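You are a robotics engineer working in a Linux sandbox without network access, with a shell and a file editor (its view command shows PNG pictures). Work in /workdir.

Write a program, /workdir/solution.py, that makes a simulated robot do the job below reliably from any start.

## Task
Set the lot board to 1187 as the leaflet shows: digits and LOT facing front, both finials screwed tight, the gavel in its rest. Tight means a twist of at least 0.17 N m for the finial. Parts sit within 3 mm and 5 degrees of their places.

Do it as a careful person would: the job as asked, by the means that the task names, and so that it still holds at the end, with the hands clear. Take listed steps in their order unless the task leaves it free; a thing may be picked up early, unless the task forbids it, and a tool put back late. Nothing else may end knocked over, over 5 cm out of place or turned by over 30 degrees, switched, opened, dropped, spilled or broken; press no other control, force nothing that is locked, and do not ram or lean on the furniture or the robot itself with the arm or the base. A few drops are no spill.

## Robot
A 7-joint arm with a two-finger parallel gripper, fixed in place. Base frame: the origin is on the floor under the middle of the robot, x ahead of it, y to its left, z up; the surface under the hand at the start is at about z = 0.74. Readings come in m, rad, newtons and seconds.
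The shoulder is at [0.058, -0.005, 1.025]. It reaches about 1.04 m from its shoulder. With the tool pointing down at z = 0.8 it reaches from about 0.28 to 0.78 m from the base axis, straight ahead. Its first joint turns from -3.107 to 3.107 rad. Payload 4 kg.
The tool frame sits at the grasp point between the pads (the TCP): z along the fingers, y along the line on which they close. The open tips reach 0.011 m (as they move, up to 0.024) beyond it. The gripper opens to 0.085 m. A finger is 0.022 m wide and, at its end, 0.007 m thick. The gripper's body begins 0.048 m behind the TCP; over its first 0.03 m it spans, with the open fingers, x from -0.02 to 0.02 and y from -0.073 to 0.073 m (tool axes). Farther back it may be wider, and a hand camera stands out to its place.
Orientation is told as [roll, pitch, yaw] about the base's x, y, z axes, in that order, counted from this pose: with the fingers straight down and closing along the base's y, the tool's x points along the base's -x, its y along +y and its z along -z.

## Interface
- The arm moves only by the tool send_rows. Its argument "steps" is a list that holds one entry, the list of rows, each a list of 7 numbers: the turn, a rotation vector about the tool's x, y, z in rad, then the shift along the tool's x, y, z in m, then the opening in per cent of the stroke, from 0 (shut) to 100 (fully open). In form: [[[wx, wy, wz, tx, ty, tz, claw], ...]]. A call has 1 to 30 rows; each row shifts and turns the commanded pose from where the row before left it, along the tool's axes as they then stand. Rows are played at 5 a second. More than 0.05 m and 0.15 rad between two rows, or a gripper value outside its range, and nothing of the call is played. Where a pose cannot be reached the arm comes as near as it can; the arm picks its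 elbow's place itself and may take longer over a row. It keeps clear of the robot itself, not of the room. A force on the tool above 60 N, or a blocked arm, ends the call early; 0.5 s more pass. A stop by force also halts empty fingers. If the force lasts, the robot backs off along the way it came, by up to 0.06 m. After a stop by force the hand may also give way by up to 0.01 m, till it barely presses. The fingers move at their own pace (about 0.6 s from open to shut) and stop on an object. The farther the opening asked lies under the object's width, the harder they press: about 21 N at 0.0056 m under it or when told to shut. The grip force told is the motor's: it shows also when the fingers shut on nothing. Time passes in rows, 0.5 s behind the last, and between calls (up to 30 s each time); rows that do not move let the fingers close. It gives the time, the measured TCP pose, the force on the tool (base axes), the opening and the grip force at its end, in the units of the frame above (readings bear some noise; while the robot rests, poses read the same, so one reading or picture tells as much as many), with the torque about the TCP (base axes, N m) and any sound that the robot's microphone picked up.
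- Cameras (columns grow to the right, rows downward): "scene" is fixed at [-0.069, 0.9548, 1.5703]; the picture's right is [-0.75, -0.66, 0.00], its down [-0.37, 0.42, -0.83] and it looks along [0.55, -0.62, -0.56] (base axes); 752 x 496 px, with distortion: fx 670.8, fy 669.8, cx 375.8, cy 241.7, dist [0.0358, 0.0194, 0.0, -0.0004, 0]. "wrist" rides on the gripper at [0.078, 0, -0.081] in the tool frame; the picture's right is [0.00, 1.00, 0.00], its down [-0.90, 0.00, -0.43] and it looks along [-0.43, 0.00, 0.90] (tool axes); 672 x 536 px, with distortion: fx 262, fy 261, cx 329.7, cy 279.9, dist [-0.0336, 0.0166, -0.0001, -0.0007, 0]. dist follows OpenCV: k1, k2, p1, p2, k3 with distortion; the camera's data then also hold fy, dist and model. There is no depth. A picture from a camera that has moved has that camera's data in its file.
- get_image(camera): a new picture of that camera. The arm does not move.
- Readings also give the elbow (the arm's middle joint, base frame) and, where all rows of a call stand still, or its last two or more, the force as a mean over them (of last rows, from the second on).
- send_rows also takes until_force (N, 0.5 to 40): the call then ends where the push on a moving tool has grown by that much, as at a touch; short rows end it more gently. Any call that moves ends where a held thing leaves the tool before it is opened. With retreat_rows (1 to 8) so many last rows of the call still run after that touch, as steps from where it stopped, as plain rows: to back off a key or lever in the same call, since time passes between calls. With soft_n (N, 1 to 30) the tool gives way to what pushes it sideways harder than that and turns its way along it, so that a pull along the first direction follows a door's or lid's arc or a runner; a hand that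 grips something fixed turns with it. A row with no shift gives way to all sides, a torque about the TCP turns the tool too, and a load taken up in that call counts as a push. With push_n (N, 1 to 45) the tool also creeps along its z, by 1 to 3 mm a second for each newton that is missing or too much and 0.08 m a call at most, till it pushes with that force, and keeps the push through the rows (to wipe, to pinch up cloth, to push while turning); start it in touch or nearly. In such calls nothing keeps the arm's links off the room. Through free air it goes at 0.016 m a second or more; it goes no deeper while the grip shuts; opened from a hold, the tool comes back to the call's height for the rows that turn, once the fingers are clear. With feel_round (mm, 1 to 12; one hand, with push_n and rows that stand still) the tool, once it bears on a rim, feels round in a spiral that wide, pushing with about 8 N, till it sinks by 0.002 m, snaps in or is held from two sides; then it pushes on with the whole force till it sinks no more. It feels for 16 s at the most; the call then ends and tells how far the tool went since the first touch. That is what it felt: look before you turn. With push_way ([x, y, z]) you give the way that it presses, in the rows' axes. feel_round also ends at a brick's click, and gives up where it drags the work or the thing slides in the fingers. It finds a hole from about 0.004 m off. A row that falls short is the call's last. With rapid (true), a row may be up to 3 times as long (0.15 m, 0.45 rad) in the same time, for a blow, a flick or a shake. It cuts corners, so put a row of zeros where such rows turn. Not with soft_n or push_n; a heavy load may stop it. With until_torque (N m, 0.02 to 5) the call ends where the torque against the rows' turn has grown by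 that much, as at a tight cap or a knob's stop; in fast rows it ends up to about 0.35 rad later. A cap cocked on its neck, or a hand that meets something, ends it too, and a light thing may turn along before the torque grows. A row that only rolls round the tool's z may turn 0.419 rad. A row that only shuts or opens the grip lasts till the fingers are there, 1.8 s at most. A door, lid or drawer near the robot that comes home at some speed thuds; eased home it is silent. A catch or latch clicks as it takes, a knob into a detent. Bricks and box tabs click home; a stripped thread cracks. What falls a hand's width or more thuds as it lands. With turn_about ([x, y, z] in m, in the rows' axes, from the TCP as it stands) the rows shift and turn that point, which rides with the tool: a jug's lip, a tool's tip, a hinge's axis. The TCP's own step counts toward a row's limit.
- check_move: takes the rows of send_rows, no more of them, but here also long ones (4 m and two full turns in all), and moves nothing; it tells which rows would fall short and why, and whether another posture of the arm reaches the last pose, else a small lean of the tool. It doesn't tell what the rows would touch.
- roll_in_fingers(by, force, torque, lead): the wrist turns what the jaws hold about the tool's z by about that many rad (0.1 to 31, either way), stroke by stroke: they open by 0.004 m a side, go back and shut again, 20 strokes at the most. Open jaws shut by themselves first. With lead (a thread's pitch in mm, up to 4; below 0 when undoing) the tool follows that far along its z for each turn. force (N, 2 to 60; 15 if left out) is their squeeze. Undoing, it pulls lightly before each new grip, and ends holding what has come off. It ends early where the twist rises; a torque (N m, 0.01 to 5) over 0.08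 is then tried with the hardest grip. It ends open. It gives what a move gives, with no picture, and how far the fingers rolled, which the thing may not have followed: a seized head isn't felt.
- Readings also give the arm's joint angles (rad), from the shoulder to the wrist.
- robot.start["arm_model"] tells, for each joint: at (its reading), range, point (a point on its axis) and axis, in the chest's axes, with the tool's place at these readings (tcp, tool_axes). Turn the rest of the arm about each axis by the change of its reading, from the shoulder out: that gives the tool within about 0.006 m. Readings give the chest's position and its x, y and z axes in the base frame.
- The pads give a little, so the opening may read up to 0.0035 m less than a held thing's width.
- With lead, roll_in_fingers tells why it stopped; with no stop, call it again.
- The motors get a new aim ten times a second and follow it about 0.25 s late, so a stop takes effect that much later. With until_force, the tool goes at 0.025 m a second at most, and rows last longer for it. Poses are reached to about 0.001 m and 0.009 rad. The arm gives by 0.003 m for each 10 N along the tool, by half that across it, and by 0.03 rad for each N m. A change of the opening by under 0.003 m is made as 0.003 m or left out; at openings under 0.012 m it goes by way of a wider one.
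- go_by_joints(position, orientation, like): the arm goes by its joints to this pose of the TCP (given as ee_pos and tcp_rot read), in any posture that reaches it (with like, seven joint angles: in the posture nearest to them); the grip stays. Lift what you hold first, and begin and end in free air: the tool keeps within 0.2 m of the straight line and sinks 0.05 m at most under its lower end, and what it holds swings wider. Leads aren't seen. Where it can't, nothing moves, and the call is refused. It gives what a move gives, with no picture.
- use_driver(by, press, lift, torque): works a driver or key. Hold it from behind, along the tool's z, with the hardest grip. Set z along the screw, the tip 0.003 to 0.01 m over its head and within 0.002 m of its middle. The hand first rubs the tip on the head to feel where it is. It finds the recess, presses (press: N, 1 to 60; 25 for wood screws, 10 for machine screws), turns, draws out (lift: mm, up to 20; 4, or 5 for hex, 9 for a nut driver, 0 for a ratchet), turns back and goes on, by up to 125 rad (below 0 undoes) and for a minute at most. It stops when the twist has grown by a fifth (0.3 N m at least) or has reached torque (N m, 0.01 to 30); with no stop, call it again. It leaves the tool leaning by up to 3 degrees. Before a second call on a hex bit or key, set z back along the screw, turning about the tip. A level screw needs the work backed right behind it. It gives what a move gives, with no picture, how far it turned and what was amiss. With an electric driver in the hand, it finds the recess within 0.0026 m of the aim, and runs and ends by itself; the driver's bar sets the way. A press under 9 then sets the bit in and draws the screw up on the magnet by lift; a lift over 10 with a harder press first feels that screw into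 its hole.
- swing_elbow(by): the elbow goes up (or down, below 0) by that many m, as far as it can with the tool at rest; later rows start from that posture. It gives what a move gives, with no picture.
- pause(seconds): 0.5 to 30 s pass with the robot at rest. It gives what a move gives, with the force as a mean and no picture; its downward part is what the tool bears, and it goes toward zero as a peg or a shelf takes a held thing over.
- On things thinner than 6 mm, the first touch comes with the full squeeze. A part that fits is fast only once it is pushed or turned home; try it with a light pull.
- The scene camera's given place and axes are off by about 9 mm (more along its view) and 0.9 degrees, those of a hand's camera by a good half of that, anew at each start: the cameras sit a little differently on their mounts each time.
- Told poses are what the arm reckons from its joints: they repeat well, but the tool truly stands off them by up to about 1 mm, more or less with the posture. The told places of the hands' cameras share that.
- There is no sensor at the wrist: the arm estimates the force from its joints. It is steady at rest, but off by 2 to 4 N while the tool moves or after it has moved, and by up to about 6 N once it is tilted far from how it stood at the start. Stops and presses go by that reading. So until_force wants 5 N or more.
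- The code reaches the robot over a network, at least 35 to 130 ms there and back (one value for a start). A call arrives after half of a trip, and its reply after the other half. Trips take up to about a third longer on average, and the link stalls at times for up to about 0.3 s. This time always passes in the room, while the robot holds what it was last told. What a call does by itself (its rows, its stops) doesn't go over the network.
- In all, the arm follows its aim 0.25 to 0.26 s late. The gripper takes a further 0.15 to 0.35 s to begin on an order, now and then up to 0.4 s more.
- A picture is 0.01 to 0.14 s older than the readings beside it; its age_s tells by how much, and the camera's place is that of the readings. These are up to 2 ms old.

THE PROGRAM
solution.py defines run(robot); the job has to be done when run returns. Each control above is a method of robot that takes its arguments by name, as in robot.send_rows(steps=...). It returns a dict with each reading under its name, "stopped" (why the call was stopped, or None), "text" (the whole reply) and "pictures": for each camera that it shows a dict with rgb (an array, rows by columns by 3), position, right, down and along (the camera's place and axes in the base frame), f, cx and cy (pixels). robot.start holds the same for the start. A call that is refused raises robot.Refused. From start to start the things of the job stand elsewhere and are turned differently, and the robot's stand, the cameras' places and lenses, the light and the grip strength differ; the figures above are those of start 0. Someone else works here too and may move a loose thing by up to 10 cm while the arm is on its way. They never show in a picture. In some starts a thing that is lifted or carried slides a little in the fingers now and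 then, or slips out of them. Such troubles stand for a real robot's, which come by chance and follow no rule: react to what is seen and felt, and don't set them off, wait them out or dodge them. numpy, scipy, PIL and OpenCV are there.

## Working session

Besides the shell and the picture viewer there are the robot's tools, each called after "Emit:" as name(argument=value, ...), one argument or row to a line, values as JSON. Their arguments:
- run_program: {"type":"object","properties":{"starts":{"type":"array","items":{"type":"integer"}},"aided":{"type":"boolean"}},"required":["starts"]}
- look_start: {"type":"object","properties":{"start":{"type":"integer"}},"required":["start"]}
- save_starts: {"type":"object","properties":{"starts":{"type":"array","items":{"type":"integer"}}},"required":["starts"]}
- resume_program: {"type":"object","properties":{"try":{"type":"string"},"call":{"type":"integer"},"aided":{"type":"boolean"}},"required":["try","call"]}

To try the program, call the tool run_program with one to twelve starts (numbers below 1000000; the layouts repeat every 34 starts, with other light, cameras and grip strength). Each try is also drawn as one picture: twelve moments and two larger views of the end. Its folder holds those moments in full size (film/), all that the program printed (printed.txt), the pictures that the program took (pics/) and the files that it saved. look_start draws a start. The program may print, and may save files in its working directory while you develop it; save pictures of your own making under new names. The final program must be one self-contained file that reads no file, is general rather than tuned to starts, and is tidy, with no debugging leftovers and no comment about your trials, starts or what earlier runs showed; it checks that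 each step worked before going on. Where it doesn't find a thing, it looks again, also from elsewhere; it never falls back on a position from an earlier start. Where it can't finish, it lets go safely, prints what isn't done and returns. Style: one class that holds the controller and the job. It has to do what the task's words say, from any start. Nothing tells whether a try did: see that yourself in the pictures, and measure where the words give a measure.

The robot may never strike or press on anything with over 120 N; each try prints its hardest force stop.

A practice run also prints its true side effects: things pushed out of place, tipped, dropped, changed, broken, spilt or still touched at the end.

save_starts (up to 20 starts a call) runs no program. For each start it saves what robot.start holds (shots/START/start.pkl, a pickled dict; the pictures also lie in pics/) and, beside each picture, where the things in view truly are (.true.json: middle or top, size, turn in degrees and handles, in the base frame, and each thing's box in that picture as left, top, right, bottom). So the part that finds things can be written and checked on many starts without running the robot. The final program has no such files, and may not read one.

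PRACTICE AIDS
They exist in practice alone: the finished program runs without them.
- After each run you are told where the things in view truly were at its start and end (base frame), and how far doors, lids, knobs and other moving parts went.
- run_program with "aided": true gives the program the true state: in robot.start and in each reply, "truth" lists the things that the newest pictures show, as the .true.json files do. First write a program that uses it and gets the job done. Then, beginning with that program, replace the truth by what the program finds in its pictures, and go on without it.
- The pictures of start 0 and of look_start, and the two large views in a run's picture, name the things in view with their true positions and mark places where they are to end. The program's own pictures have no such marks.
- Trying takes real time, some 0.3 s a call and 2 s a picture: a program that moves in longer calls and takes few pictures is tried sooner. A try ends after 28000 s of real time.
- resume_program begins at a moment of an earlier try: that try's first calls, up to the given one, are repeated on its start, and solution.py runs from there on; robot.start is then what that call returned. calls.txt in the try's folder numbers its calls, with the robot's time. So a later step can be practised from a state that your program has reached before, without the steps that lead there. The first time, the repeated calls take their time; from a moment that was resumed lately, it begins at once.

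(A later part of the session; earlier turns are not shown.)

```bash
cd /workdir && wc -l src/*.py dev/*.py dev/mk.sh && cat dev/mk.sh && cat dev/ed.py && cat src/a_models.py
```

```text
   216 src/a_models.py
   208 src/b_vision.py
   255 src/c_search.py
   188 src/d_planning.py
   632 src/e_job.py
    53 dev/base.py
     5 dev/ed.py
    62 dev/fake.py
   114 dev/lab.py
    27 dev/rect.py
    16 dev/sab.py
    37 dev/sfm.py
    50 dev/t_fall.py
    49 dev/t_grip.py
    24 dev/t_lot.py
     6 dev/t_mat.py
    29 dev/t_plan.py
    18 dev/t_search.py
    35 dev/t_stock.py
    17 dev/t_tumble.py
    69 dev/tail.py
    11 dev/x_feel.py
     5 dev/mk.sh
  2126 total
#!/bin/sh
cd /workdir; cat src/*.py > solution.py; [ "$1" = final ] || cat dev/tail.py >> solution.py
[ "$1" = fast ] && printf 'LotBoardJob.tighten = lambda s, st, p: None\nPATIENCE = 3\n' >> solution.py
[ "$1" = drop ] && cat dev/sab.py >> solution.py
python3 -m py_compile solution.py && wc -l solution.py
def sub(f,a,b,c=1):
    s=open(f).read(); assert s.count(a)>=1,(f,a); open(f,'w').write(s.replace(a,b,c))
def cut(f,a,b,new):
    s=open(f).read(); i=s.index(a); j=s.index(b,i) if b else len(s); open(f,'w').write(s[:i]+new+s[j:])
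A,B,C,D,J=['/workdir/src/'+f for f in('a_models.py','b_vision.py','c_search.py','d_planning.py','e_job.py')]
"""Sets the lot board to 1187: four tiles, the header rail, two finials and the gavel.

Parts are found with the hand camera, by fitting the outlines of simple solid models to
its pictures. A part's own frame has x to its back, y to its left and z up. Models are
written in millimetres, all else is in metres and radians.
"""
import functools
import itertools
from types import SimpleNamespace as Record

import cv2
import numpy as np
from scipy import ndimage
from scipy.spatial import ConvexHull
from scipy.spatial.transform import Rotation

NUMBER = "1187"
TABLE = 0.74
MM = 0.001
X, Y, Z = np.eye(3)
RED, WHITE, BRASS, WOOD, DARK, MAT, HAND, NOTHING = range(8)


# Frames: 4 x 4 matrices.

def frame(place=(0, 0, 0), turn=(0, 0, 0)):
    pose = np.eye(4)
    pose[:3, :3] = Rotation.from_rotvec(turn).as_matrix()
    pose[:3, 3] = place
    return pose


def carry(pose, points):
    return np.asarray(points) @ pose[:3, :3].T + pose[:3, 3]


def inverse(pose):
    return np.linalg.inv(pose)


def turn_of(pose):
    return Rotation.from_matrix(pose[:3, :3]).as_rotvec()


def shifted(pose, by):
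    return frame(by) @ pose


def length(vectors):
    return np.linalg.norm(vectors, axis=-1)


def direction(slope, bearing):
    """The unit vector that leans from the vertical by slope."""
    return np.array([np.sin(slope) * np.cos(bearing), np.sin(slope) * np.sin(bearing), np.cos(slope)])


def attitude(pose, squared=False):
    """How a part is tilted, whatever its heading, as a rotation vector. Squared, it is the nearest
    tilt at which one of its axes is upright."""
    up = pose[2, :3]
    if squared:
        up = np.sign(up) * np.eye(3)[abs(up).argmax()]
    axis = np.cross(up, Z) + 1e-9 * X
    return axis / length(axis) * np.arccos(np.clip(up[2], -1, 1))


# Models: lists of convex solids.

def solid(points, tint, sharp=False):
    """The convex hull of points; the creases of a sharp one show in pictures."""
    points = np.asarray(points, float) * MM
    hull = ConvexHull(points)
    planes, face = np.unique(hull.equations.round(7), axis=0, return_inverse=True)
    edges = [(*np.delete(corners, k), face[i], face[j])
             for i, corners in enumerate(hull.simplices)
             for k, j in enumerate(hull.neighbors[i]) if face[i] < face[j]]
    edges = np.array(edges)
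    low, high = points.min(0), points.max(0)
    return Record(points=points[hull.vertices], planes=planes, ends=points[edges[:, :2]],
                  faces=edges[:, 2:], tint=tint, sharp=sharp,
                  middle=(low + high) / 2, half=(high - low) / 2)


def block(xs, ys, zs):
    return np.array(list(itertools.product(xs, ys, zs)), float)


def rounded(half_x, half_y, radius, z):
    """The outline of a rectangle with round corners, at one height."""
    arc = np.linspace(0, np.pi / 2, 4)
    return [(i * (half_x - radius + radius * np.cos(a)), j * (half_y - radius + radius * np.sin(a)), z)
            for i in (-1, 1) for j in (-1, 1) for a in arc]


def turned(profile, at=(0, 0, 0), axis=2):
    """The points of a body of revolution, from (height, radius) pairs."""
    angles = np.arange(16) * np.pi / 8
    points = [(r * np.cos(a), r * np.sin(a), h) for h, r in profile for a in angles]
    return np.roll(points, axis - 2, axis=1) + at


ROW = 40
SLOTS = (78, 26, -26, -78)
STUDS = (122, -122)


def board_model():
    base = [rounded(68 - inset, 143 - inset, 4, z) for inset, z in ((0, 8), (0, 20.4), (0.5, 22.2), (1.8, 23.5), (3.6, 24))]
    parts = [solid(block((-69.8, 69.8), (-144.6, 144.6), (0, 7.8)), DARK), solid(np.vstack(base), RED),
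             solid(block((-40.2, -15.8), (-73.8, -66.2), (24, 46)), BRASS)]
    for y in STUDS:
        parts += [solid(turned(profile, (ROW, y, 0)), tint) for profile, tint in (
            ([(24, 13), (30, 13)], RED), ([(30, 8), (50.5, 11.4), (90, 7.3)], RED),
            ([(86.3, 7.3), (89.3, 12), (95, 12)], RED), ([(95, 2.9), (135, 2.9), (136, 2)], BRASS))]
    for y in range(-104, 105, 52):
        sides = (y - (6.3 if y > -100 else 0.5), y + (6.3 if y < 100 else 0.5))
        parts.append(solid(block((ROW - 6, ROW + 6), (y - 1.2, y + 1.2), (24, 64)), BRASS))
        parts += [solid(np.vstack([block((ROW + 5.5 * i,), sides, (24, 60)),
                                   block((ROW + 8.6 * i,), sides, (24, 64))]), BRASS) for i in (-1, 1)]
    return parts


def leaflet_model():
    return [solid(np.vstack([block((0, 193), (-210, 210), (0,)), block((135,), (-210, 210), (265,))]), WHITE)]


MODELS = {
    "board": board_model(),
    "leaflet": leaflet_model(),
    "holder": [solid(block((-25, 25), (-34, 34), (-43, -35)), WOOD),
               solid(block((-11, 11), (-32, 32), (-35, -21)), WOOD)],
    "tile": [solid(block((-5, 5), (-23, 23), (-35, 35)), WHITE, sharp=True)],
    "rail": [solid(rounded(13, 137, 3, -15) + rounded(13, 137, 3, 15), RED)],
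    "finial": [solid(turned([(-7, 11.9), (5.7, 11.9), (9.5, 4.5)]), BRASS),
               solid(turned([(9, 4.5), (14.3, 8.6), (20.4, 7.2), (25, 1.5)]), BRASS)],
    "gavel": [solid(turned([(0, 15), (29.4 * end, 17.6), (33 * end, 14)], axis=0), WOOD) for end in (-1, 1)]
    + [solid(turned([(-15, 7.6), (-38, 5.5)], axis=1), WOOD),
       solid(turned([(-38, 5.5), (-180, 7.4), (-196.5, 6.8)], axis=1), WOOD)],
}


def fingertip(opening):
    """How far the fingertips reach beyond the TCP, in mm."""
    return np.sqrt(57 ** 2 - (opening / MM / 2 - 5) ** 2) - 32.8


@functools.cache
def hand_model(opening):
    """The gripper, its camera and the wrist in the tool frame; the first six are the fingers."""
    gap, tip = opening / MM / 2, fingertip(opening)
    parts = []
    for side in ((1, 1, 1), (1, -1, 1)):
        knuckle = block((-15, 15), (gap + 1, gap + 30), (tip - 46,))
        parts += [block((-11, 11), (gap, gap + 7.5), (tip, tip - 38)) * side,
                  np.vstack([block((-9, 9), (gap + 7, gap + 13), (tip - 12,)), knuckle]) * side,
                  np.vstack([knuckle * (1.3, 1, 1), block((-20, 20), (4, 66 + gap / 6), (-62, -95))]) * side]
    parts += [block((-20, 20), (-25, 25), (-48, -95)), turned([(-90, 38), (-160, 40)]),
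              block((-55, -30), (-17, 17), (-86, -125)), block((62, 100), (-16, 16), (-76, -125)),
              block((0, 75), (-45, 45), (-125, -170)), turned([(-160, 47), (-360, 50)])]
    return [solid(points, HAND) for points in parts]


def thing(kind, pose):
    return Record(kind=kind, solids=MODELS[kind], pose=pose, digit=None, clarity=0.0, seat=None, views=[])


def depth_in(solids, points):
    """How far points lie outside the solids at least; below zero inside."""
    return np.min([(points @ part.planes[:, :3].T + part.planes[:, 3]).max(-1) for part in solids], 0)


def resting(kind, turn, floor=0.0):
    """The pose of a part that is turned like this and bears on a floor above the table."""
    pose = frame(turn=turn)
    lowest = min(carry(pose, part.points)[:, 2].min() for part in MODELS[kind])
    return shifted(pose, Z * (TABLE + floor - lowest))


def glyphs(drawing):
    """Grey pictures by name, from drawings that stand side by side under their names."""
    names, *rows = [line.split() for line in drawing.strip().split("\n")]
    return {name: np.array([["#+.".index(mark) for mark in row[k]] for row in rows], np.float32)
            for k, name in enumerate(names)}


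DIGITS = glyphs("""
1           3           4           7           8
....+++.... ...+###+... ......+++.. .+++++++++. ...+###+...
...+###.... ..#######.. .....+##+.. .+#######+. ..###+###..
..##+##.... .+##...##+. ....+###+.. .......##.. ..##...##+.
..+..##.... .......##+. ....#++#+.. ......+#+.. .+##...##+.
.....##.... .......##.. ...+#.+#+.. ......##... ..##...##..
.....##.... ....++##... ...#+.+#+.. .....+#+... ...#####+..
.....##.... ....+###... ..##..+#+.. .....##.... ..+##+##+..
.....##.... ......+##+. .+#...+#+.. ....+#+.... .+##...##+.
.....##.... .......+#+. .##+++###+. ....##..... .+#+...+##.
.....##.... .+#+...+#+. .+++++###+. ....##..... .+##...+##.
..+++##++.. .+##+.+##+. ......+#+.. ...+##..... .+##+..##+.
..########. ..+#####+.. ......+#+.. ...+#+..... ..+#####+..
...+++..... ....+++.... .......+... ........... ....+++....
""")
HEADING = glyphs("""
LOT
.........................................
..###+..........+##+++#+......#++###++#+.
..+##...........##....##+.....#..+##..++.
..+##..........###....+##.....+..+##...+.
..+##..........##+.....##+.......+##.....
..+##..........##+.....##+.......+##.....
..+##..........##+.....##+.......+##.....
..+##..........###....+##........+##.....
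..+##....++....+##....+##........+##.....
..+##++++##.....##++++##+........###+....
.+####++##+.....++#++##+........+###++...
""")
```

```bash
cd /workdir && cat src/b_vision.py src/c_search.py
```

```text
# Pictures.

def ramp(values, zero, one):
    return np.clip((values - zero) / (one - zero), 0, 1)


def project(view, points):
    """Pixels and depths of points given in the base frame."""
    seen = carry(inverse(view.camera), points)
    depth = np.maximum(seen[..., 2:], 1e-3)
    return seen[..., :2] / depth * view.focus + view.centre, depth[..., 0]


def rays(view, pixels):
    """The directions through pixels, scaled to a depth of 1."""
    flat = (pixels - view.centre) / view.focus
    return np.concatenate([flat, np.ones_like(flat[..., :1])], -1) @ view.camera[:3, :3].T


def sample(image, pixels):
    """The image's values at an array of pixels that has two leading axes."""
    return cv2.remap(image, pixels.astype(np.float32), None, cv2.INTER_LINEAR,
                     borderMode=cv2.BORDER_REPLICATE)


def within(view, pixels, border):
    return ((pixels >= border) & (pixels < np.array(view.rgb.shape[1::-1]) - border)).all(-1)


def pixel_grid(view, step):
    rows, columns = view.rgb.shape[:2]
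    return np.stack(np.meshgrid(np.arange(0., columns, step), np.arange(0., rows, step)), -1)


def cast(view, things, pixels):
    """What the models put at pixels: depth, tint, and the index of the thing."""
    ways = rays(view, pixels.reshape(-1, 2))
    depth, tint, owner = np.full(len(ways), np.inf), np.full(len(ways), NOTHING), np.full(len(ways), -1)
    square = (ways ** 2).sum(1)
    for index, item in enumerate([*things, view.hand]):
        eye = carry(inverse(item.pose), view.camera[:3, 3])
        local = ways @ item.pose[:3, :3]
        for part in item.solids:
            offset = part.middle - eye
            near = np.flatnonzero(offset @ offset - (local @ offset) ** 2 / square < part.half @ part.half)
            if not len(near):
                continue
            slope = local[near] @ part.planes[:, :3].T + 1e-12
            cross = -(part.planes[:, :3] @ eye + part.planes[:, 3]) / slope
            enter = np.where(slope < 0, cross, 0).max(1)
            leave = np.where(slope > 0, cross, np.inf).min(1)
            hit = (enter < leave) & (enter < depth[near])
            depth[near[hit]], tint[near[hit]], owner[near[hit]] = enter[hit], part.tint, index
    return [values.reshape(pixels.shape[:-1]) for values in (depth, tint, owner)]


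def tint_maps(view):
    """How well each pixel fits each tint, judged against the colour of the mat."""
    logs = np.log(cv2.GaussianBlur(view.rgb, (0, 0), 0.6) + 4)
    colour = np.stack([logs[..., 0] - logs[..., 1], logs[..., 1] - logs[..., 2], logs[..., 1]], -1)
    ways = rays(view, pixel_grid(view, 4))
    eye = view.camera[:3, 3]
    spots = eye + ways * (TABLE - eye[2]) / np.minimum(ways[..., 2:], -1e-3)
    seen = colour[::4, ::4][(abs(spots[..., 0] - 0.6) < 0.33) & (abs(spots[..., 1]) < 0.52)]
    seen = seen[(seen[:, 0] < 0.36) & (seen[:, 1] > 0.1) & (seen[:, 2] > np.log(60))]
    mat = np.median(seen, 0) if len(seen) > 100 else (0.12, 0.3, 5)
    red, yellow, light = np.moveaxis(colour - mat, -1, 0).astype(np.float32)
    maps = {
        RED: ramp(red - 0.5 * np.maximum(yellow, 0), 0.1, 0.25) * ramp(yellow, 0.6, 0.35),
        WHITE: ramp(-yellow - red, 0.08, 0.2) * ramp(light, -1.1, -0.7),
        BRASS: ramp(yellow, 0.25, 0.5) * ramp(yellow - red, -0.05, 0.15),
        WOOD: ramp(yellow + 1.5 * red, 0.17, 0.35) * ramp(yellow - red, -0.15, 0),
        DARK: ramp(light, -0.7, -1.2),
        MAT: ramp(abs(yellow + red), 0.2, 0.1) * ramp(light, -1.2, -0.7),
    }
    return [(255 * maps[tint]).astype(np.uint8) for tint in sorted(maps)]


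def make_view(picture, mount, fault, opening):
    """A picture freed of distortion, with its camera. mount is the camera's told place on
    the tool, fault the step from there to its true place."""
    lens = np.array([[picture["f"], 0, picture["cx"]], [0, picture["fy"], picture["cy"]], [0, 0, 1]])
    maps = cv2.initUndistortRectifyMap(lens, np.array(picture["dist"], float), None, lens,
                                       picture["rgb"].shape[1::-1], cv2.CV_32FC1)
    told = camera_pose(picture)
    view = Record(rgb=cv2.remap(picture["rgb"].astype(np.float32), *maps, cv2.INTER_CUBIC,
                                borderMode=cv2.BORDER_REPLICATE).clip(0, 255),
                  focus=np.diag(lens)[:2], centre=lens[:2, 2], camera=told @ fault,
                  hand=Record(pose=told @ inverse(mount), solids=hand_model(round(opening, 3))[:7]))
    view.tints = tint_maps(view)
    return view


def camera_pose(picture):
    axes = np.array([picture["right"], picture["down"], picture["along"]]).T
    return frame(picture["position"], Rotation.from_matrix(axes).as_rotvec())


# Fitting outlines.

def outline(view, item, others):
    """Points on the edges of a thing that should show in a view, with their outward
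    normals in the picture and the tint inside them (NOTHING at a crease)."""
    eye = carry(inverse(item.pose), view.camera[:3, 3])
    found = []
    for part in item.solids:
        facing = (part.planes[:, :3] @ eye + part.planes[:, 3] > 0)[part.faces].sum(1)
        chosen = (facing == 1) | ((facing == 2) & part.sharp)
        ends, crease = part.ends[chosen], facing[chosen] == 2
        pixels, depth = project(view, carry(item.pose, ends))
        run = pixels[:, 1] - pixels[:, 0]
        spans = np.where(depth.min(1) > 0.01, length(run), 0).clip(0, 900)
        count = np.round(np.minimum(spans / 2.5, 2.5 * np.sqrt(spans)) + 0.2).astype(int)
        edge = np.repeat(np.arange(len(ends)), count)
        share = (np.arange(len(edge)) - (np.cumsum(count) - count)[edge] + 0.5) / count[edge]
        normal = run[edge, ::-1] * (1, -1) / length(run[edge])[:, None]
        inner = project(view, carry(item.pose, part.points.mean(0)))[0]
        normal *= np.sign(((pixels[edge, 0] - inner) * normal).sum(1) + 1e-9)[:, None]
        points = ends[edge, 0] + share[:, None] * (ends[edge, 1] - ends[edge, 0])
        found.append((points, normal, np.full(len(edge), part.tint), crease[edge]))
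    points, normal, tint, crease = map(np.concatenate, zip(*found))
    pixels, depth = project(view, carry(item.pose, points))
    beside = pixels[:, None] + normal[:, None] * np.array([-0.7, 1.5, 3])[:, None]
    depths, tints, owner = cast(view, [item, *others], beside)
    shows = (owner[:, 0] == 0) & (tints[:, 0] == tint) & (depths[:, 0] > depth - 0.012)
    contrast = (tints[:, 1] != tint) & (depths[:, 1] > depth - 0.008) | crease
    keep = shows & contrast & (tints[:, 1:] != HAND).all(1) & within(view, pixels, 8)
    return points[keep], normal[keep], np.where(crease, NOTHING, tint)[keep]


def find_edges(view, pixels, normal, tint, reach):
    """For each outline point the offset along its normal to the likeliest edge, and how
    clear that edge is, from 0 to 1."""
    steps = np.arange(-reach - 3, reach + 3.1, 0.5)
    line = pixels[:, None] + normal[:, None] * steps[:, None]
    along = (normal[:, ::-1] * (1, -1))[:, None]
    colours = sum(sample(view.rgb, line + k * along) for k in (-1, 0, 1)) / 3
    slope = length(colours[:, 2:] - colours[:, :-2])[:, 4:-4]
    fits = np.zeros(line.shape[:2])
    for kind in set(tint) - {NOTHING}:
        fits[tint == kind] = sample(view.tints[kind], line[tint == kind]) / 255
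    drop = (fits[:, :-12] + fits[:, 2:-10] - fits[:, 10:-2] - fits[:, 12:]) / 2
    drop[tint == NOTHING] = 0.3
    before, peak, after = slope[:, :-2], slope[:, 1:-1], slope[:, 2:]
    clear = (peak >= before) * (peak > after) * peak ** 2 / (peak ** 2 + 100) * ramp(drop, -0.25, 0.6)
    best = (clear * peak ** 0.3 * np.exp(-0.7 * (steps[6:-6] / reach) ** 2)).argmax(1)
    before, peak, after, clear = (a[np.arange(len(best)), best] for a in (before, peak, after, clear))
    return steps[6:-6][best] + 0.25 * (after - before) / np.maximum(2 * peak - before - after, 1e-6), clear


def fit(item, views, others, slack, reach=8, axes=np.eye(3), camera_slack=None):
    """Moves a thing till its outline lies on the edges in the views. slack tells how far it
    may plausibly shift along and turn about the axes. With camera_slack the camera's place on
    the tool is fitted too; that correction is returned."""
    slack = np.concatenate([slack, np.full(6, 1e-9) if camera_slack is None else camera_slack])
    start, cameras, twist = item.pose, [view.camera for view in views], np.zeros(12)
    for span in [reach] * 2 + [r for r in (12, 8, 5, 3) if r < reach] + [2, 2]:
        marks = []
        for view in views:
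            points, normal, tint = outline(view, item, others)
            if len(points):
                pixels = project(view, carry(item.pose, points))[0]
                offset, clear = find_edges(view, pixels, normal, tint, span)
                marks.append((view, points, normal, (pixels * normal).sum(1) + offset, clear))
        for tolerance in np.array([1, 0.6, 0.35, 0.2]) * span:
            matrix, vector = np.diag(slack ** -2.), -twist / slack ** 2
            for view, points, normal, target, clear in marks:
                world = carry(item.pose, points)
                seen = carry(inverse(view.camera), world)
                miss = (project(view, world)[0] * normal).sum(1) - target
                pull = normal * view.focus / seen[:, 2:]
                pull = np.column_stack([pull, -(pull * seen[:, :2]).sum(1) / seen[:, 2]])
                force = pull @ view.camera[:3, :3].T
                rows = np.hstack([force @ axes, np.cross(world - item.pose[:3, 3], force) @ axes,
                                  -pull, -np.cross(seen, pull)])
                weight = clear / (1 + (miss / tolerance) ** 2) ** 2 / (1 + 0.5 * tolerance ** 2)
                matrix += rows.T @ (rows * weight[:, None])
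                vector -= rows.T @ (miss * weight)
            twist += slack * np.linalg.solve(matrix * np.outer(slack, slack), vector * slack)
            item.pose = (frame(start[:3, 3] + axes @ twist[:3], axes @ twist[3:6])
                         @ shifted(start, -start[:3, 3]))
            if camera_slack is not None:
                for view, camera in zip(views, cameras):
                    view.camera = camera @ frame(twist[6:9], twist[9:])
    return frame(twist[6:9], twist[9:])


def belief(item, views, others):
    """How well the views bear out a thing's colour and all sides of its outline, from 0 to 1."""
    sides, inside = [[], [], [], []], [np.zeros(2)]
    for view in views:
        points, normal, tint = outline(view, item, others)
        if len(points):
            pixels = project(view, carry(item.pose, points))[0]
            offset, clear = find_edges(view, pixels, normal, tint, 2)
            side = np.round(np.arctan2(normal[:, 1], normal[:, 0]) / np.pi * 2).astype(int) % 4
            for k, marks in enumerate(sides):
                marks.extend((clear * ramp(abs(offset), 2.2, 1.2))[side == k])
            spots = np.stack(np.meshgrid(*np.linspace(pixels.min(0), pixels.max(0), 16).T), -1)
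            _, tints, owner = cast(view, [item, *others], spots)
            inside += [sample(view.tints[kind], spots)[(owner == 0) & (tints == kind)] / 255
                       for kind in set(tint) - {NOTHING}]
    shares = [np.mean(marks) + 0.02 for marks in sides if len(marks) >= 4]
    if len(shares) < 2:
        return 0.0
    return np.exp(np.log(shares).mean()) * ramp(np.concatenate(inside).mean(), 0.05, 0.5)


# Searching for things.

QUARTER = np.pi / 2
ON_TABLE = np.array([0.01, 0.01, 1e-5, 1e-5, 1e-5, 0.3])
ANY_WAY = np.array([0.005, 0.005, 0.004, 0.15, 0.15, 0.2])
FLIPS = [frame(turn=np.pi * axis) for axis in (0 * X, Z, X, Y)]
ON_ITS_HEAD = 1.88 * X
TABLE_TOP = np.array([(0.2, -0.6), (1.03, 0.66)])
CELL = 0.002
CELLS = np.stack(np.meshgrid(np.arange(0.24, 0.93, CELL), np.arange(-0.53, 0.64, CELL)), -1)

# For each kind: how many there are, their tint, and the ways in which they rest. Each way has
# a pose, two heights (mm) that cut through the part, and the number of headings to try.
STOCK = {
    "board": (1, RED, [(resting("board", 0 * X), (12, 22), 72)]),
    "leaflet": (1, WHITE, [(resting("leaflet", 0 * X), (2, 8), 36)]),
    "tile": (6, WHITE, [(resting("tile", 0 * X, 0.008), (68, 75), 36),
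                        (resting("tile", 0 * X), (60, 67), 36),
                        (resting("tile", 0 * X, 0.024), (84, 91), 36),
                        (resting("tile", QUARTER * X), (36, 43), 36),
                        (resting("tile", QUARTER * Y), (3, 9), 24),
                        (resting("tile", QUARTER * Y, 0.024), (27, 33), 24)]),
    "rail": (1, RED, [(resting("rail", 0 * X), (12, 28), 90), (resting("rail", QUARTER * Y), (10, 24), 90)]),
    "gavel": (1, WOOD, [(resting("gavel", 0.055 * X), (11, 15), 90)]),
    "finial": (2, BRASS, [(resting("finial", 0 * X), (6, 12), 1),
                          (resting("finial", QUARTER * X), (10, 14), 12),
                          (resting("finial", ON_ITS_HEAD), (9, 13), 12),
                          (resting("finial", 0 * X, 0.024), (30, 36), 1),
                          (resting("finial", QUARTER * X, 0.024), (34, 38), 12)]),
}


def grid(low, high, step):
    return np.stack(np.meshgrid(*(np.arange(a, b, step) for a, b in zip(low, high))), -1)


def at_height(flat, height):
    return np.dstack([flat, np.full(flat.shape[:2], height)])


def tint_charter(views, things, tint):
    """A function that charts how far the views agree that there is this tint at some cells and
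    a height. What the known things hide or explain doesn't count."""
    layers = []
    for view in views:
        pixels = pixel_grid(view, 4)
        depth, tints, _ = cast(view, things, pixels)
        tops = np.where(tints == NOTHING, 0, view.camera[2, 3] + depth * rays(view, pixels)[..., 2])
        tops = cv2.dilate(np.where(tints == tint, 2, tops).astype(np.float32), np.ones((3, 3)))
        layers.append((view, tops, cv2.morphologyEx(view.tints[tint], cv2.MORPH_CLOSE, np.ones((5, 5)))))

    def chart(cells, height):
        total, count = 0, 0.5
        for view, tops, filled in layers:
            pixels = project(view, at_height(cells, height))[0]
            weight = (sample(tops, pixels / 4) < height + 0.004) & within(view, pixels, 2)
            total, count = total + weight * sample(filled, pixels).astype(np.float32) / 255, count + weight
        return ((total / count) ** 2).astype(np.float32)

    return chart


def find_mat(views):
    """The near right and the far left corner of the mat, if it shows."""
    cells = grid((0.1, -0.85), (1.25, 0.95), 0.01)
    shows = tint_charter(views, [], MAT)(cells, TABLE) > 0.2
    cells = cells[shows.sum(1) > 25][:, shows.sum(0) > 25]
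    return np.array([cells[0, 0], cells[-1, -1]]) if cells.size else None


def stencil(kind, pose, heights):
    """A filter that answers to the cross-section of a thing that stands at this pose."""
    span = max(length(part.points).max() for part in MODELS[kind]) + 0.015
    steps = np.arange(-round(span / CELL), round(span / CELL) + 1) * CELL
    flat = np.stack(np.meshgrid(steps, steps), -1)
    cuts = [carry(inverse(pose), at_height(flat, height)) for height in heights]
    outside = np.max([depth_in(MODELS[kind], cut) for cut in cuts], 0)
    inner, ring = outside < 0, (outside > 0.003) & (outside < 0.011)
    if kind == "leaflet":
        inner, ring = inner & (cuts[0][..., 0] < 0.025), ring & (cuts[0][..., 0] < 0.015)
    return (inner / inner.sum() - 1.5 * ring / ring.sum()).astype(np.float32)


def resting_guesses(kind, chart):
    """Poses at which a thing of this kind might rest in one of its usual ways, each with a score."""
    count, _, rests = STOCK[kind]
    for pose, heights, headings in rests:
        heights = TABLE + np.array(heights) * MM
        section = np.min([chart(CELLS, height) for height in heights], 0)
        kernel = stencil(kind, pose, heights)
        best, heading = np.zeros_like(section), np.zeros_like(section)
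        for angle in np.arange(headings) * 2 * np.pi / headings:
            spin = cv2.getRotationMatrix2D((len(kernel) // 2,) * 2, -np.degrees(angle), 1)
            score = cv2.filter2D(section, -1, cv2.warpAffine(kernel, spin, kernel.shape), borderType=cv2.BORDER_REPLICATE)
            extent = carry(frame(turn=Z * angle) @ pose, part_skin(kind))[:, :2]
            score *= ((CELLS + extent.min(0) > TABLE_TOP[0]) & (CELLS + extent.max(0) < TABLE_TOP[1])).all(-1)
            heading[score > best] = angle
            best = np.maximum(best, score)
        for _ in range(count + 2):
            peak = np.unravel_index(best.argmax(), best.shape)
            if best[peak] < 0.1:
                break
            yield best[peak], frame((*CELLS[peak], 0), Z * heading[peak]) @ pose
            best[length(CELLS - CELLS[peak]) < 0.025] = 0


def tumbled_guesses(kind, chart):
    """Poses, however turned, at which a fallen part would fill a lump of its tint."""
    random, step = np.random.default_rng(0), 2 * CELL
    corner = np.array([*CELLS[0, 0], TABLE - step / 2])
    volume = np.dstack([chart(CELLS[::2, ::2], corner[2] + k * step) for k in range(40)]).swapaxes(0, 1)
    lumps = ndimage.uniform_filter(volume, 3) - ndimage.uniform_filter(volume, 17, mode="nearest")
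    volume[..., 0] = -0.2
    low, high = bounds(kind)
    cloud = random.uniform(low - 0.01, high + 0.01, (4000, 3))
    outside = depth_in(MODELS[kind], cloud)
    inner, shell = cloud[outside < -0.001][:80], cloud[abs(outside - 0.007) < 0.002][:80]
    levers = np.sqrt(inner.var(0).sum() - inner.var(0))

    def filling(turns, places, points):
        cells = (turns.as_matrix() @ points.T + (places - corner)[..., None]) / step
        return ndimage.map_coordinates(volume, cells.swapaxes(0, 1), order=1, mode="nearest")

    for _ in range(5):
        peak = np.array(np.unravel_index(lumps.argmax(), lumps.shape))
        lumps[tuple(slice(max(k - 7, 0), k + 8) for k in peak)] = 0
        turns = Rotation.random(4000, random_state=random)
        places = corner + peak * step - turns.apply(random.choice(inner, len(turns)))
        for spread in np.geomspace(0.005, 0.0005, 16):
            scores = filling(turns, places, inner).mean(1) - 0.5 * filling(turns, places, shell).clip(0).mean(1)
            parents = np.argsort(-scores)[:60].repeat(10)
            noise = random.normal(0, spread, (2, len(parents), 3)) * (np.arange(len(parents)) % 10 > 0)[:, None]
            turns, places = turns[parents] * Rotation.from_rotvec(noise[0] / levers), places[parents] + noise[1]
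        if scores.max() > 0.15:
            for sunk in (0, 0.008, 0.016):
                yield scores.max(), frame(places[0] - Z * sunk, turns[0].as_rotvec())


def upturned(pose):
    """Of a tile just the face that is turned up; the others take on the colour of the mat."""
    axis = abs(pose[2, :3]).argmax()
    corners, side = MODELS["tile"][0].points / MM, np.sign(pose[2, axis])
    corners[:, axis] = side * np.maximum(side * corners[:, axis], corners[:, axis].max() - 0.3)
    return Record(pose=pose, solids=[solid(corners, WHITE)])


def best_fit(kind, poses, views, others, slack, reach):
    """Fits a thing from each of the poses; gives the best belief and its pose."""
    results = []
    for pose in poses:
        if kind == "tile":
            face = upturned(pose)
            fit(face, views, others, np.minimum(slack, (1, 1, 1, 0.03, 0.03, 1)), reach)
            pose = face.pose
        trial = thing(kind, pose)
        fit(trial, views, others, slack, reach)
        trust = belief(trial, views, others)
        if kind == "tile":
            trust = (trust + 2 * belief(upturned(trial.pose), views, others)) / 3
        elif kind == "gavel":
            trust **= 0.65  # Its wood stands out little from its own shadow.
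        results.append((trust, trial.pose))
    return max(results, key=lambda result: result[0])


def overlaps(item, other):
    middles = carry(inverse(other.pose) @ item.pose, [part.middle for part in item.solids])
    return (depth_in(other.solids, middles).min() < -0.003
            or item.kind == other.kind and length(item.pose[:3, 3] - other.pose[:3, 3]) < 0.022)


def holder_under(kind, pose):
    """The piece of holder that goes with a tile at this pose, as a list."""
    return [thing("holder", pose)] * int(kind == "tile" and abs(pose[2, 3] - TABLE - 0.043) < 0.002)


def search(kind, views, things, hints=()):
    """The things of a kind that the views show and that are not yet among the known ones.
    hints are poses that are worth a try."""
    count, tint, _ = STOCK[kind]
    found, ranked = [], []
    missing = count - sum(item.kind == kind for item in things)
    passes = [(resting_guesses, ON_TABLE, 0, 0.75), (tumbled_guesses, ANY_WAY, 0.06, 0.45)]
    for guesses, slack, doubt, needed in passes if kind in GRASPS else [(resting_guesses, ON_TABLE, 0, 0.45)]:
        if missing <= 0:
            break
        known = things + found
        for score, pose in [*guesses(kind, tint_charter(views, known, tint)), *((0.3, hint) for hint in hints)]:
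            poses = [pose, pose @ FLIPS[1]] if kind == "board" else [pose]
            trust, pose = best_fit(kind, poses, views, known + holder_under(kind, pose), slack, 8)
            ranked.append((trust + 0.3 * score - doubt, thing(kind, pose)))
        for trust, item in sorted(ranked, key=lambda entry: -entry[0]):
            if trust > needed and missing > 0 and not any(overlaps(item, other) for other in things + found):
                found += [item, *holder_under(kind, item.pose)]
                missing -= 1
    return found


def face_pixels(view, item, others, pose, x, ys, zs):
    """A grid on the front face of a thing at this pose: its pixels, which of them show, and
    how squarely and closely the view sees it."""
    y, z = np.meshgrid(ys, zs)
    pixels = project(view, carry(pose, np.dstack([np.full(y.shape, x), y, z]) * MM))[0]
    eye = carry(inverse(pose), view.camera[:3, 3]) - X * x * MM
    shows = within(view, pixels, 2) & (cast(view, [item, *others], pixels)[2] == 0)
    return pixels, shows, max(-eye[0], 0) / length(eye) ** 3 * (shows.mean() > 0.5)


def match_glyphs(item, views, others, pose, x, candidates, pitch):
    """How well the views bear out each glyph on the front face of a thing at this pose."""
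    scores, total = dict.fromkeys(candidates, 0.0), 1.0
    downs, acrosses = (pitch * ((count - 1) / 2 - np.arange(count)) for count in [*candidates.values()][0].shape)
    for view in views:
        pixels, shows, weight = face_pixels(view, item, others, pose, x, acrosses, downs + 1.5)
        if weight > 0:
            seen = cv2.GaussianBlur(sample(view.rgb, pixels).mean(-1), (0, 0), 0.5)[shows]
            seen, total = seen - seen.mean(), total + weight
            for name, glyph in candidates.items():
                glyph = cv2.GaussianBlur(glyph, (0, 0), 0.6)[shows]
                glyph = glyph - glyph.mean()
                scores[name] += weight * seen @ glyph / length(glyph) / np.hypot(length(seen), 60)
    return {name: score / total for name, score in scores.items()}


def read_tile(tile, views, others):
    """Names a tile by its digit, and turns its frame so that the digit is upright in front."""
    readings = [(score + 0.05 * (tile.pose @ flip)[2, 2], digit, flip) for flip in FLIPS
                for digit, score in match_glyphs(tile, views, others, tile.pose @ flip, -5, DIGITS, 3).items()]
    tile.clarity, digit, flip = max(readings, key=lambda reading: reading[0])
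    tile.digit = digit if tile.clarity > 0.45 else None
    if tile.digit:
        tile.pose = tile.pose @ flip


def read_rail(rail, views, others):
    """Turns the rail's frame so that the brass plate is in front, with its letters upright."""
    shares = []
    for flip in FLIPS[:2]:
        brass, total = 0.5, 1.0
        for view in views:
            pixels, shows, weight = face_pixels(view, rail, others, rail.pose @ flip, -13,
                                                np.linspace(-46, 46, 24), np.linspace(-8, 8, 5))
            if weight > 0:
                brass += weight * (1 - sample(view.tints[RED], pixels)[shows].mean() / 255)
                total += weight
        shares.append(brass / total)
    rail.clarity = abs(shares[0] - shares[1])
    readings = []
    for pose in rail.pose @ FLIPS[np.argmax(shares)] @ [FLIPS[0], FLIPS[2]]:
        scores = [match_glyphs(rail, views, others, pose @ frame(Y * along * MM), -14, HEADING, 1.5)["LOT"]
                  for along in range(-3, 4)]
        readings.append((max(0.55, *scores) + 0.02 * pose[2, 2], pose))
    rail.pose = max(readings, key=lambda reading: reading[0])[1]
```

```bash
cd /workdir && cat src/d_planning.py
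```

```text
# The arm's reach and the hand's room. A stance is [x, y, z, yaw, lean about x, lean about y].

DOWN = frame(turn=np.pi * Y)
SHOULDER = np.array([0.06, 0, 1.025])
UPPER_ARM, FOREARM, WRIST = 0.42, 0.3145, 0.3095
BACK_WALL, RIGHT_WALL = 0.95, -0.57


def pose_of(stance):
    return frame(stance[:3], (*stance[4:], 0)) @ frame(turn=Z * stance[3]) @ DOWN


def posture(pose):
    """How the arm holds a pose with its elbow up: how far it is stretched, the upper arm's lean,
    the wrist's bend, the downward part of that, and the hand's roll, which the last joint allows
    from -2 pi to 0. Where the wrist is nearly straight the elbow takes a share of the roll."""
    arm = pose[:3, 3] - WRIST * pose[:3, 2] - SHOULDER
    stretch, bearing = length(arm), np.arctan2(arm[1], arm[0])
    along = (stretch ** 2 + UPPER_ARM ** 2 - FOREARM ** 2) / (2 * stretch)
    lean = np.arccos(arm[2] / stretch) - np.arccos(min(1, along / UPPER_ARM))
    forearm = arm - UPPER_ARM * direction(lean, bearing)
    slope = np.arccos(forearm[2] / length(forearm))
    bend = np.arccos(direction(slope, bearing) @ pose[:3, 2])
    ahead = direction(slope - max(0, 0.7 - bend), bearing) @ pose[:3, :3]
    return Record(stretch=stretch, lean=lean, bend=bend, droop=direction(slope + QUARTER, bearing) @ pose[:3, 2],
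                  roll=-(np.arctan2(ahead[1], -ahead[0]) % (2 * np.pi)))


def in_reach(pose, spare=0.0):
    arm = posture(pose)
    return (0.3 < arm.stretch < 0.726 - spare and min(arm.lean, arm.droop) > 0.1 + 10 * spare and arm.bend < 1.97
            and abs(arm.roll + np.pi) < np.pi - 0.3 - 20 * spare)


def stance_of(pose, near=None):
    """Of the yaws that differ by whole turns this takes the one nearest to near, or else the
    one that the last joint allows."""
    axis = np.cross(pose[:3, 2], Z)
    lean = axis / np.sinc(np.arccos(np.clip(-pose[2, 2], -1, 1)) / np.pi)
    upright = frame(turn=-lean) @ pose @ DOWN
    yaw = np.arctan2(upright[1, 0], upright[0, 0])
    if near is None:
        near = np.arctan2(pose[1, 3], pose[0, 3]) + posture(pose).roll
    return np.array([*pose[:3, 3], near + (yaw - near + np.pi) % (2 * np.pi) - np.pi, *lean[:2]])


def between(start, end, step, turn):
    """Stances on the way from start to end, both included."""
    gap = end - start
    count = max(length(gap[:3]) / step, (abs(gap[3]) + length(gap[4:])) / turn, 1)
    return np.linspace(start, end, int(np.ceil(count)) + 1)


def backed(pose, distance):
    return pose @ frame(-Z * distance)


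def skin(solids, spacing):
    """Points that cover the surface of solids."""
    points = [part.points for part in solids]
    for part in solids:
        for corners in part.points[ConvexHull(part.points).simplices]:
            count = int(length(corners - np.roll(corners, 1, 0)).max() / spacing * 1.5) + 2
            a, b = np.tril_indices(count)
            points.append(np.column_stack([count - 1 - a, a - b, b]) / (count - 1) @ corners)
    points = np.vstack(points)
    return points[np.unique(np.round(points / spacing), axis=0, return_index=True)[1]]


@functools.cache
def hand_skin(opening):
    """Points on the hand, and the distance that each should keep from things."""
    parts = hand_model(opening)
    points = np.vstack([skin(parts[k:k + 2], 0.005) for k in (0, 3)]
                       + [skin([parts[2], parts[5]], 0.009), skin(parts[6:], 0.016)])
    return points, np.interp(-points[:, 2], (0.015, 0.09), (0.003, 0.012))


@functools.cache
def part_skin(kind):
    return skin(MODELS[kind], 0.006)


def clearance(points, things):
    """How far points keep from the table, the walls and things; at most 0.04."""
    gap = np.min([points[:, 2] - TABLE + 0.0015, BACK_WALL - points[:, 0], points[:, 1] - RIGHT_WALL], 0).clip(None, 0.04)
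    for item in things:
        local = carry(inverse(item.pose), points)
        low, high = bounds(item.kind)
        near = np.flatnonzero(((local > low - 0.04) & (local < high + 0.04)).all(1))
        if len(near):
            gap[near] = np.minimum(gap[near], depth_in(item.solids, local[near]))
    return gap


@functools.cache
def bounds(kind):
    points = np.vstack([part.points for part in MODELS[kind]])
    return points.min(0), points.max(0)


# Grasps: the tool's pose in the part's frame.

def grasps(across, width, cost, slanted_tips, turns=(0 * X,), price=1 / 15):
    """Grasps that close along across, either way round. For each of the slanted tips (slant, x, y,
    z) the wrist stands over the part's z, turned by slant degrees about the closing line, and
    the fingertips are at x, y, z (mm). All are repeated for each of the turns. Each degree of slant
    adds price to the cost."""
    ways = []
    for turn, (slant, *tip), side in itertools.product(turns, slanted_tips, (1, -1)):
        pose = frame(np.array(tip) * MM, across * np.radians(slant))
        pose[:3, :3] = pose[:3, :3] @ np.column_stack([np.cross(Z, side * across), side * across, -Z])
        ways.append(Record(tool=frame(turn=turn) @ backed(pose, fingertip(width * MM) * MM), width=width * MM,
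                           cost=cost + price * abs(slant)))
    return ways


def mirrored(slanted_tips):
    """The slanted tips, and those from the opposite side."""
    return sorted({(side * slant, side * x, side * y, z) for slant, x, y, z in slanted_tips for side in (1, -1)})


def reaching(points, slants, depths):
    """Slanted tips, for closing along x, that reach past points (y, z) by the depths."""
    return [(slant, 0, y + depth * np.sin(np.radians(slant)), z - depth * np.cos(np.radians(slant)))
            for (y, z), slant, depth in itertools.product(points, slants, depths)]


UPSIDE_DOWN = 8
GRASPS = {
    "tile": [way for turn, cost in ((0 * X, 0), (np.pi * Y, UPSIDE_DOWN)) for way in
             grasps(X, 10, cost, mirrored([(slant, 0, slant / 10, 7 + slant / 10) for slant in range(0, 33, 8)]
                                          + [(45, 0, 0, 10), (60, 0, 0, 10), (90, 0, 0, 0)]), [turn])
             + grasps(Y, 46, cost + 3, mirrored([(0, 0, 0, 14), (45, 4.5, 0, 14), (60, 2.5, 0, 14), (90, -3, 0, 0)]), [turn])],
    "rail": [way for y, z, cost in ((30, -8, 0), (55, -8, 1), (30, 2, 1.2), (55, 2, 2.2))
             for way in grasps(X, 26, cost, mirrored([(slant, 0, y, z) for slant in range(-24, 25, 12)]))]
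    + [way for width, quarters, cost in ((26, 0, 2), (30, 1, 5), (30, -1, 5), (26, 2, UPSIDE_DOWN))
       for way in grasps(X, width, cost, mirrored([(0, 0, 0, -8), (45, 0, 0, -3)]), [quarters * QUARTER * Y])],
    "gavel": [way for lean, depth, cost in ((-14, 9, 0), (-16, 8.4, 0.1), (-19, 7.5, 0.3), (-10, 10, 0.6), (-26, 5, 1),
                                            (0, 11, 2), (19, 7.5, 3), (45, 3, 4), (-45, 3, 4))
              for way in grasps(X, 11, cost, [(0, 0, -38, -depth), (0, 0, -48, 1 - depth)], [np.radians(lean) * Y])],
    "finial": grasps(X, 23.5, 0, [(0, 0, 0, -4.5), (12, 0, 4, -2.3), (24, 0, 6, 0), (45, 0, 2, -2), (55, 0, 3.5, 2),
                                  (65, 0, 5, 4), (78, 0, 7.5, 5.5), (90, 0, 9.7, 6), (102, 0, 7.5, 0), (114, 0, 5.3, -2)])
    + grasps(X, 23.5, 3, [(slant, 0, 3.5, 2) for slant in (78, 90, 102)]),
}

# Grasps that serve only to get a fallen part out of a tight corner.
ALL_ROUND = range(-180, 180, 15)
ODD_GRASPS = {
    "tile": grasps(X, 10, 0, reaching(itertools.product((-14, 14), (-26, 0, 26)), ALL_ROUND, [4]), price=0)
    + grasps(X, 46, 0, reaching([(0, z) for z in range(-26, 27, 13)], ALL_ROUND, (3, -1)), [QUARTER * Z], price=0)
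    + grasps(X, 70, 1, reaching([(y, 0) for y in (-14, 0, 14)], ALL_ROUND, (3, -1)), [QUARTER * Y], price=0),
    "rail": [way for y in (0, 30, 55, 85, 115) for width, turns in ((26, (0, 2)), (30, (1, -1)))
             for way in grasps(X, width, y / 20, mirrored(reaching([(y, 0)], range(-45, 46, 15), (8, -2))),
                               np.outer(turns, QUARTER * Y))],
    "gavel": grasps(X, 66, 0, reaching([(0, 0)], range(-30, 31, 15), (10, 4)))
    + [way for y, width in ((-48, 11), (-75, 12), (-110, 13))
       for way in grasps(X, width, -y / 30, reaching([(y, 0)], range(-30, 31, 15), [4]), np.outer(range(-2, 3), 0.4 * Y))],
    "finial": grasps(X, 23.5, 0, reaching([(0, 0)], range(0, 181, 15), (4, 1)), price=0)
    + grasps(X, 32, 1, [(slant, -9, 7, 0) for slant in range(60, 121, 15)], [QUARTER * Y], price=0),
}

# How a part may be put down to be taken anew: first upright, or so that it falls upright; then
# in ways from which it can be stood upright.
STAGES = {
    "tile": ([0 * X], [QUARTER * X, -QUARTER * X, QUARTER * Y, -QUARTER * Y]),
    "rail": ([0 * X], [QUARTER * X, -QUARTER * X]),
    "gavel": ([0.055 * X], []),
    "finial": ([0 * X, -0.2 * X, -0.4 * X, -0.55 * X], []),
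}


def likenesses(kind, pose):
    """The poses that mean the same: a finial is alike all round, the gavel either way up."""
    if kind != "finial":
        return [pose, pose @ FLIPS[3]] if kind == "gavel" else [pose]
    if abs(pose[2, 2]) > 0.8:
        return [pose @ frame(turn=Z * k * np.pi / 6) for k in range(12)]
    level = np.arctan2(pose[2, 0], -pose[2, 1])
    return [pose @ frame(turn=Z * (level + roll)) for roll in (0, 0.15, -0.15, 0.3, -0.3)]


def awkwardness(tool):
    stance, arm = stance_of(tool), posture(tool)
    return (0.3 * abs(stance[3] + np.pi / 2) + length(stance[4:]) + 2 * abs(tool[2, 1])
            + 20 * max(0, arm.stretch - 0.7) + 5 * max(0, 0.4 - arm.bend))
```

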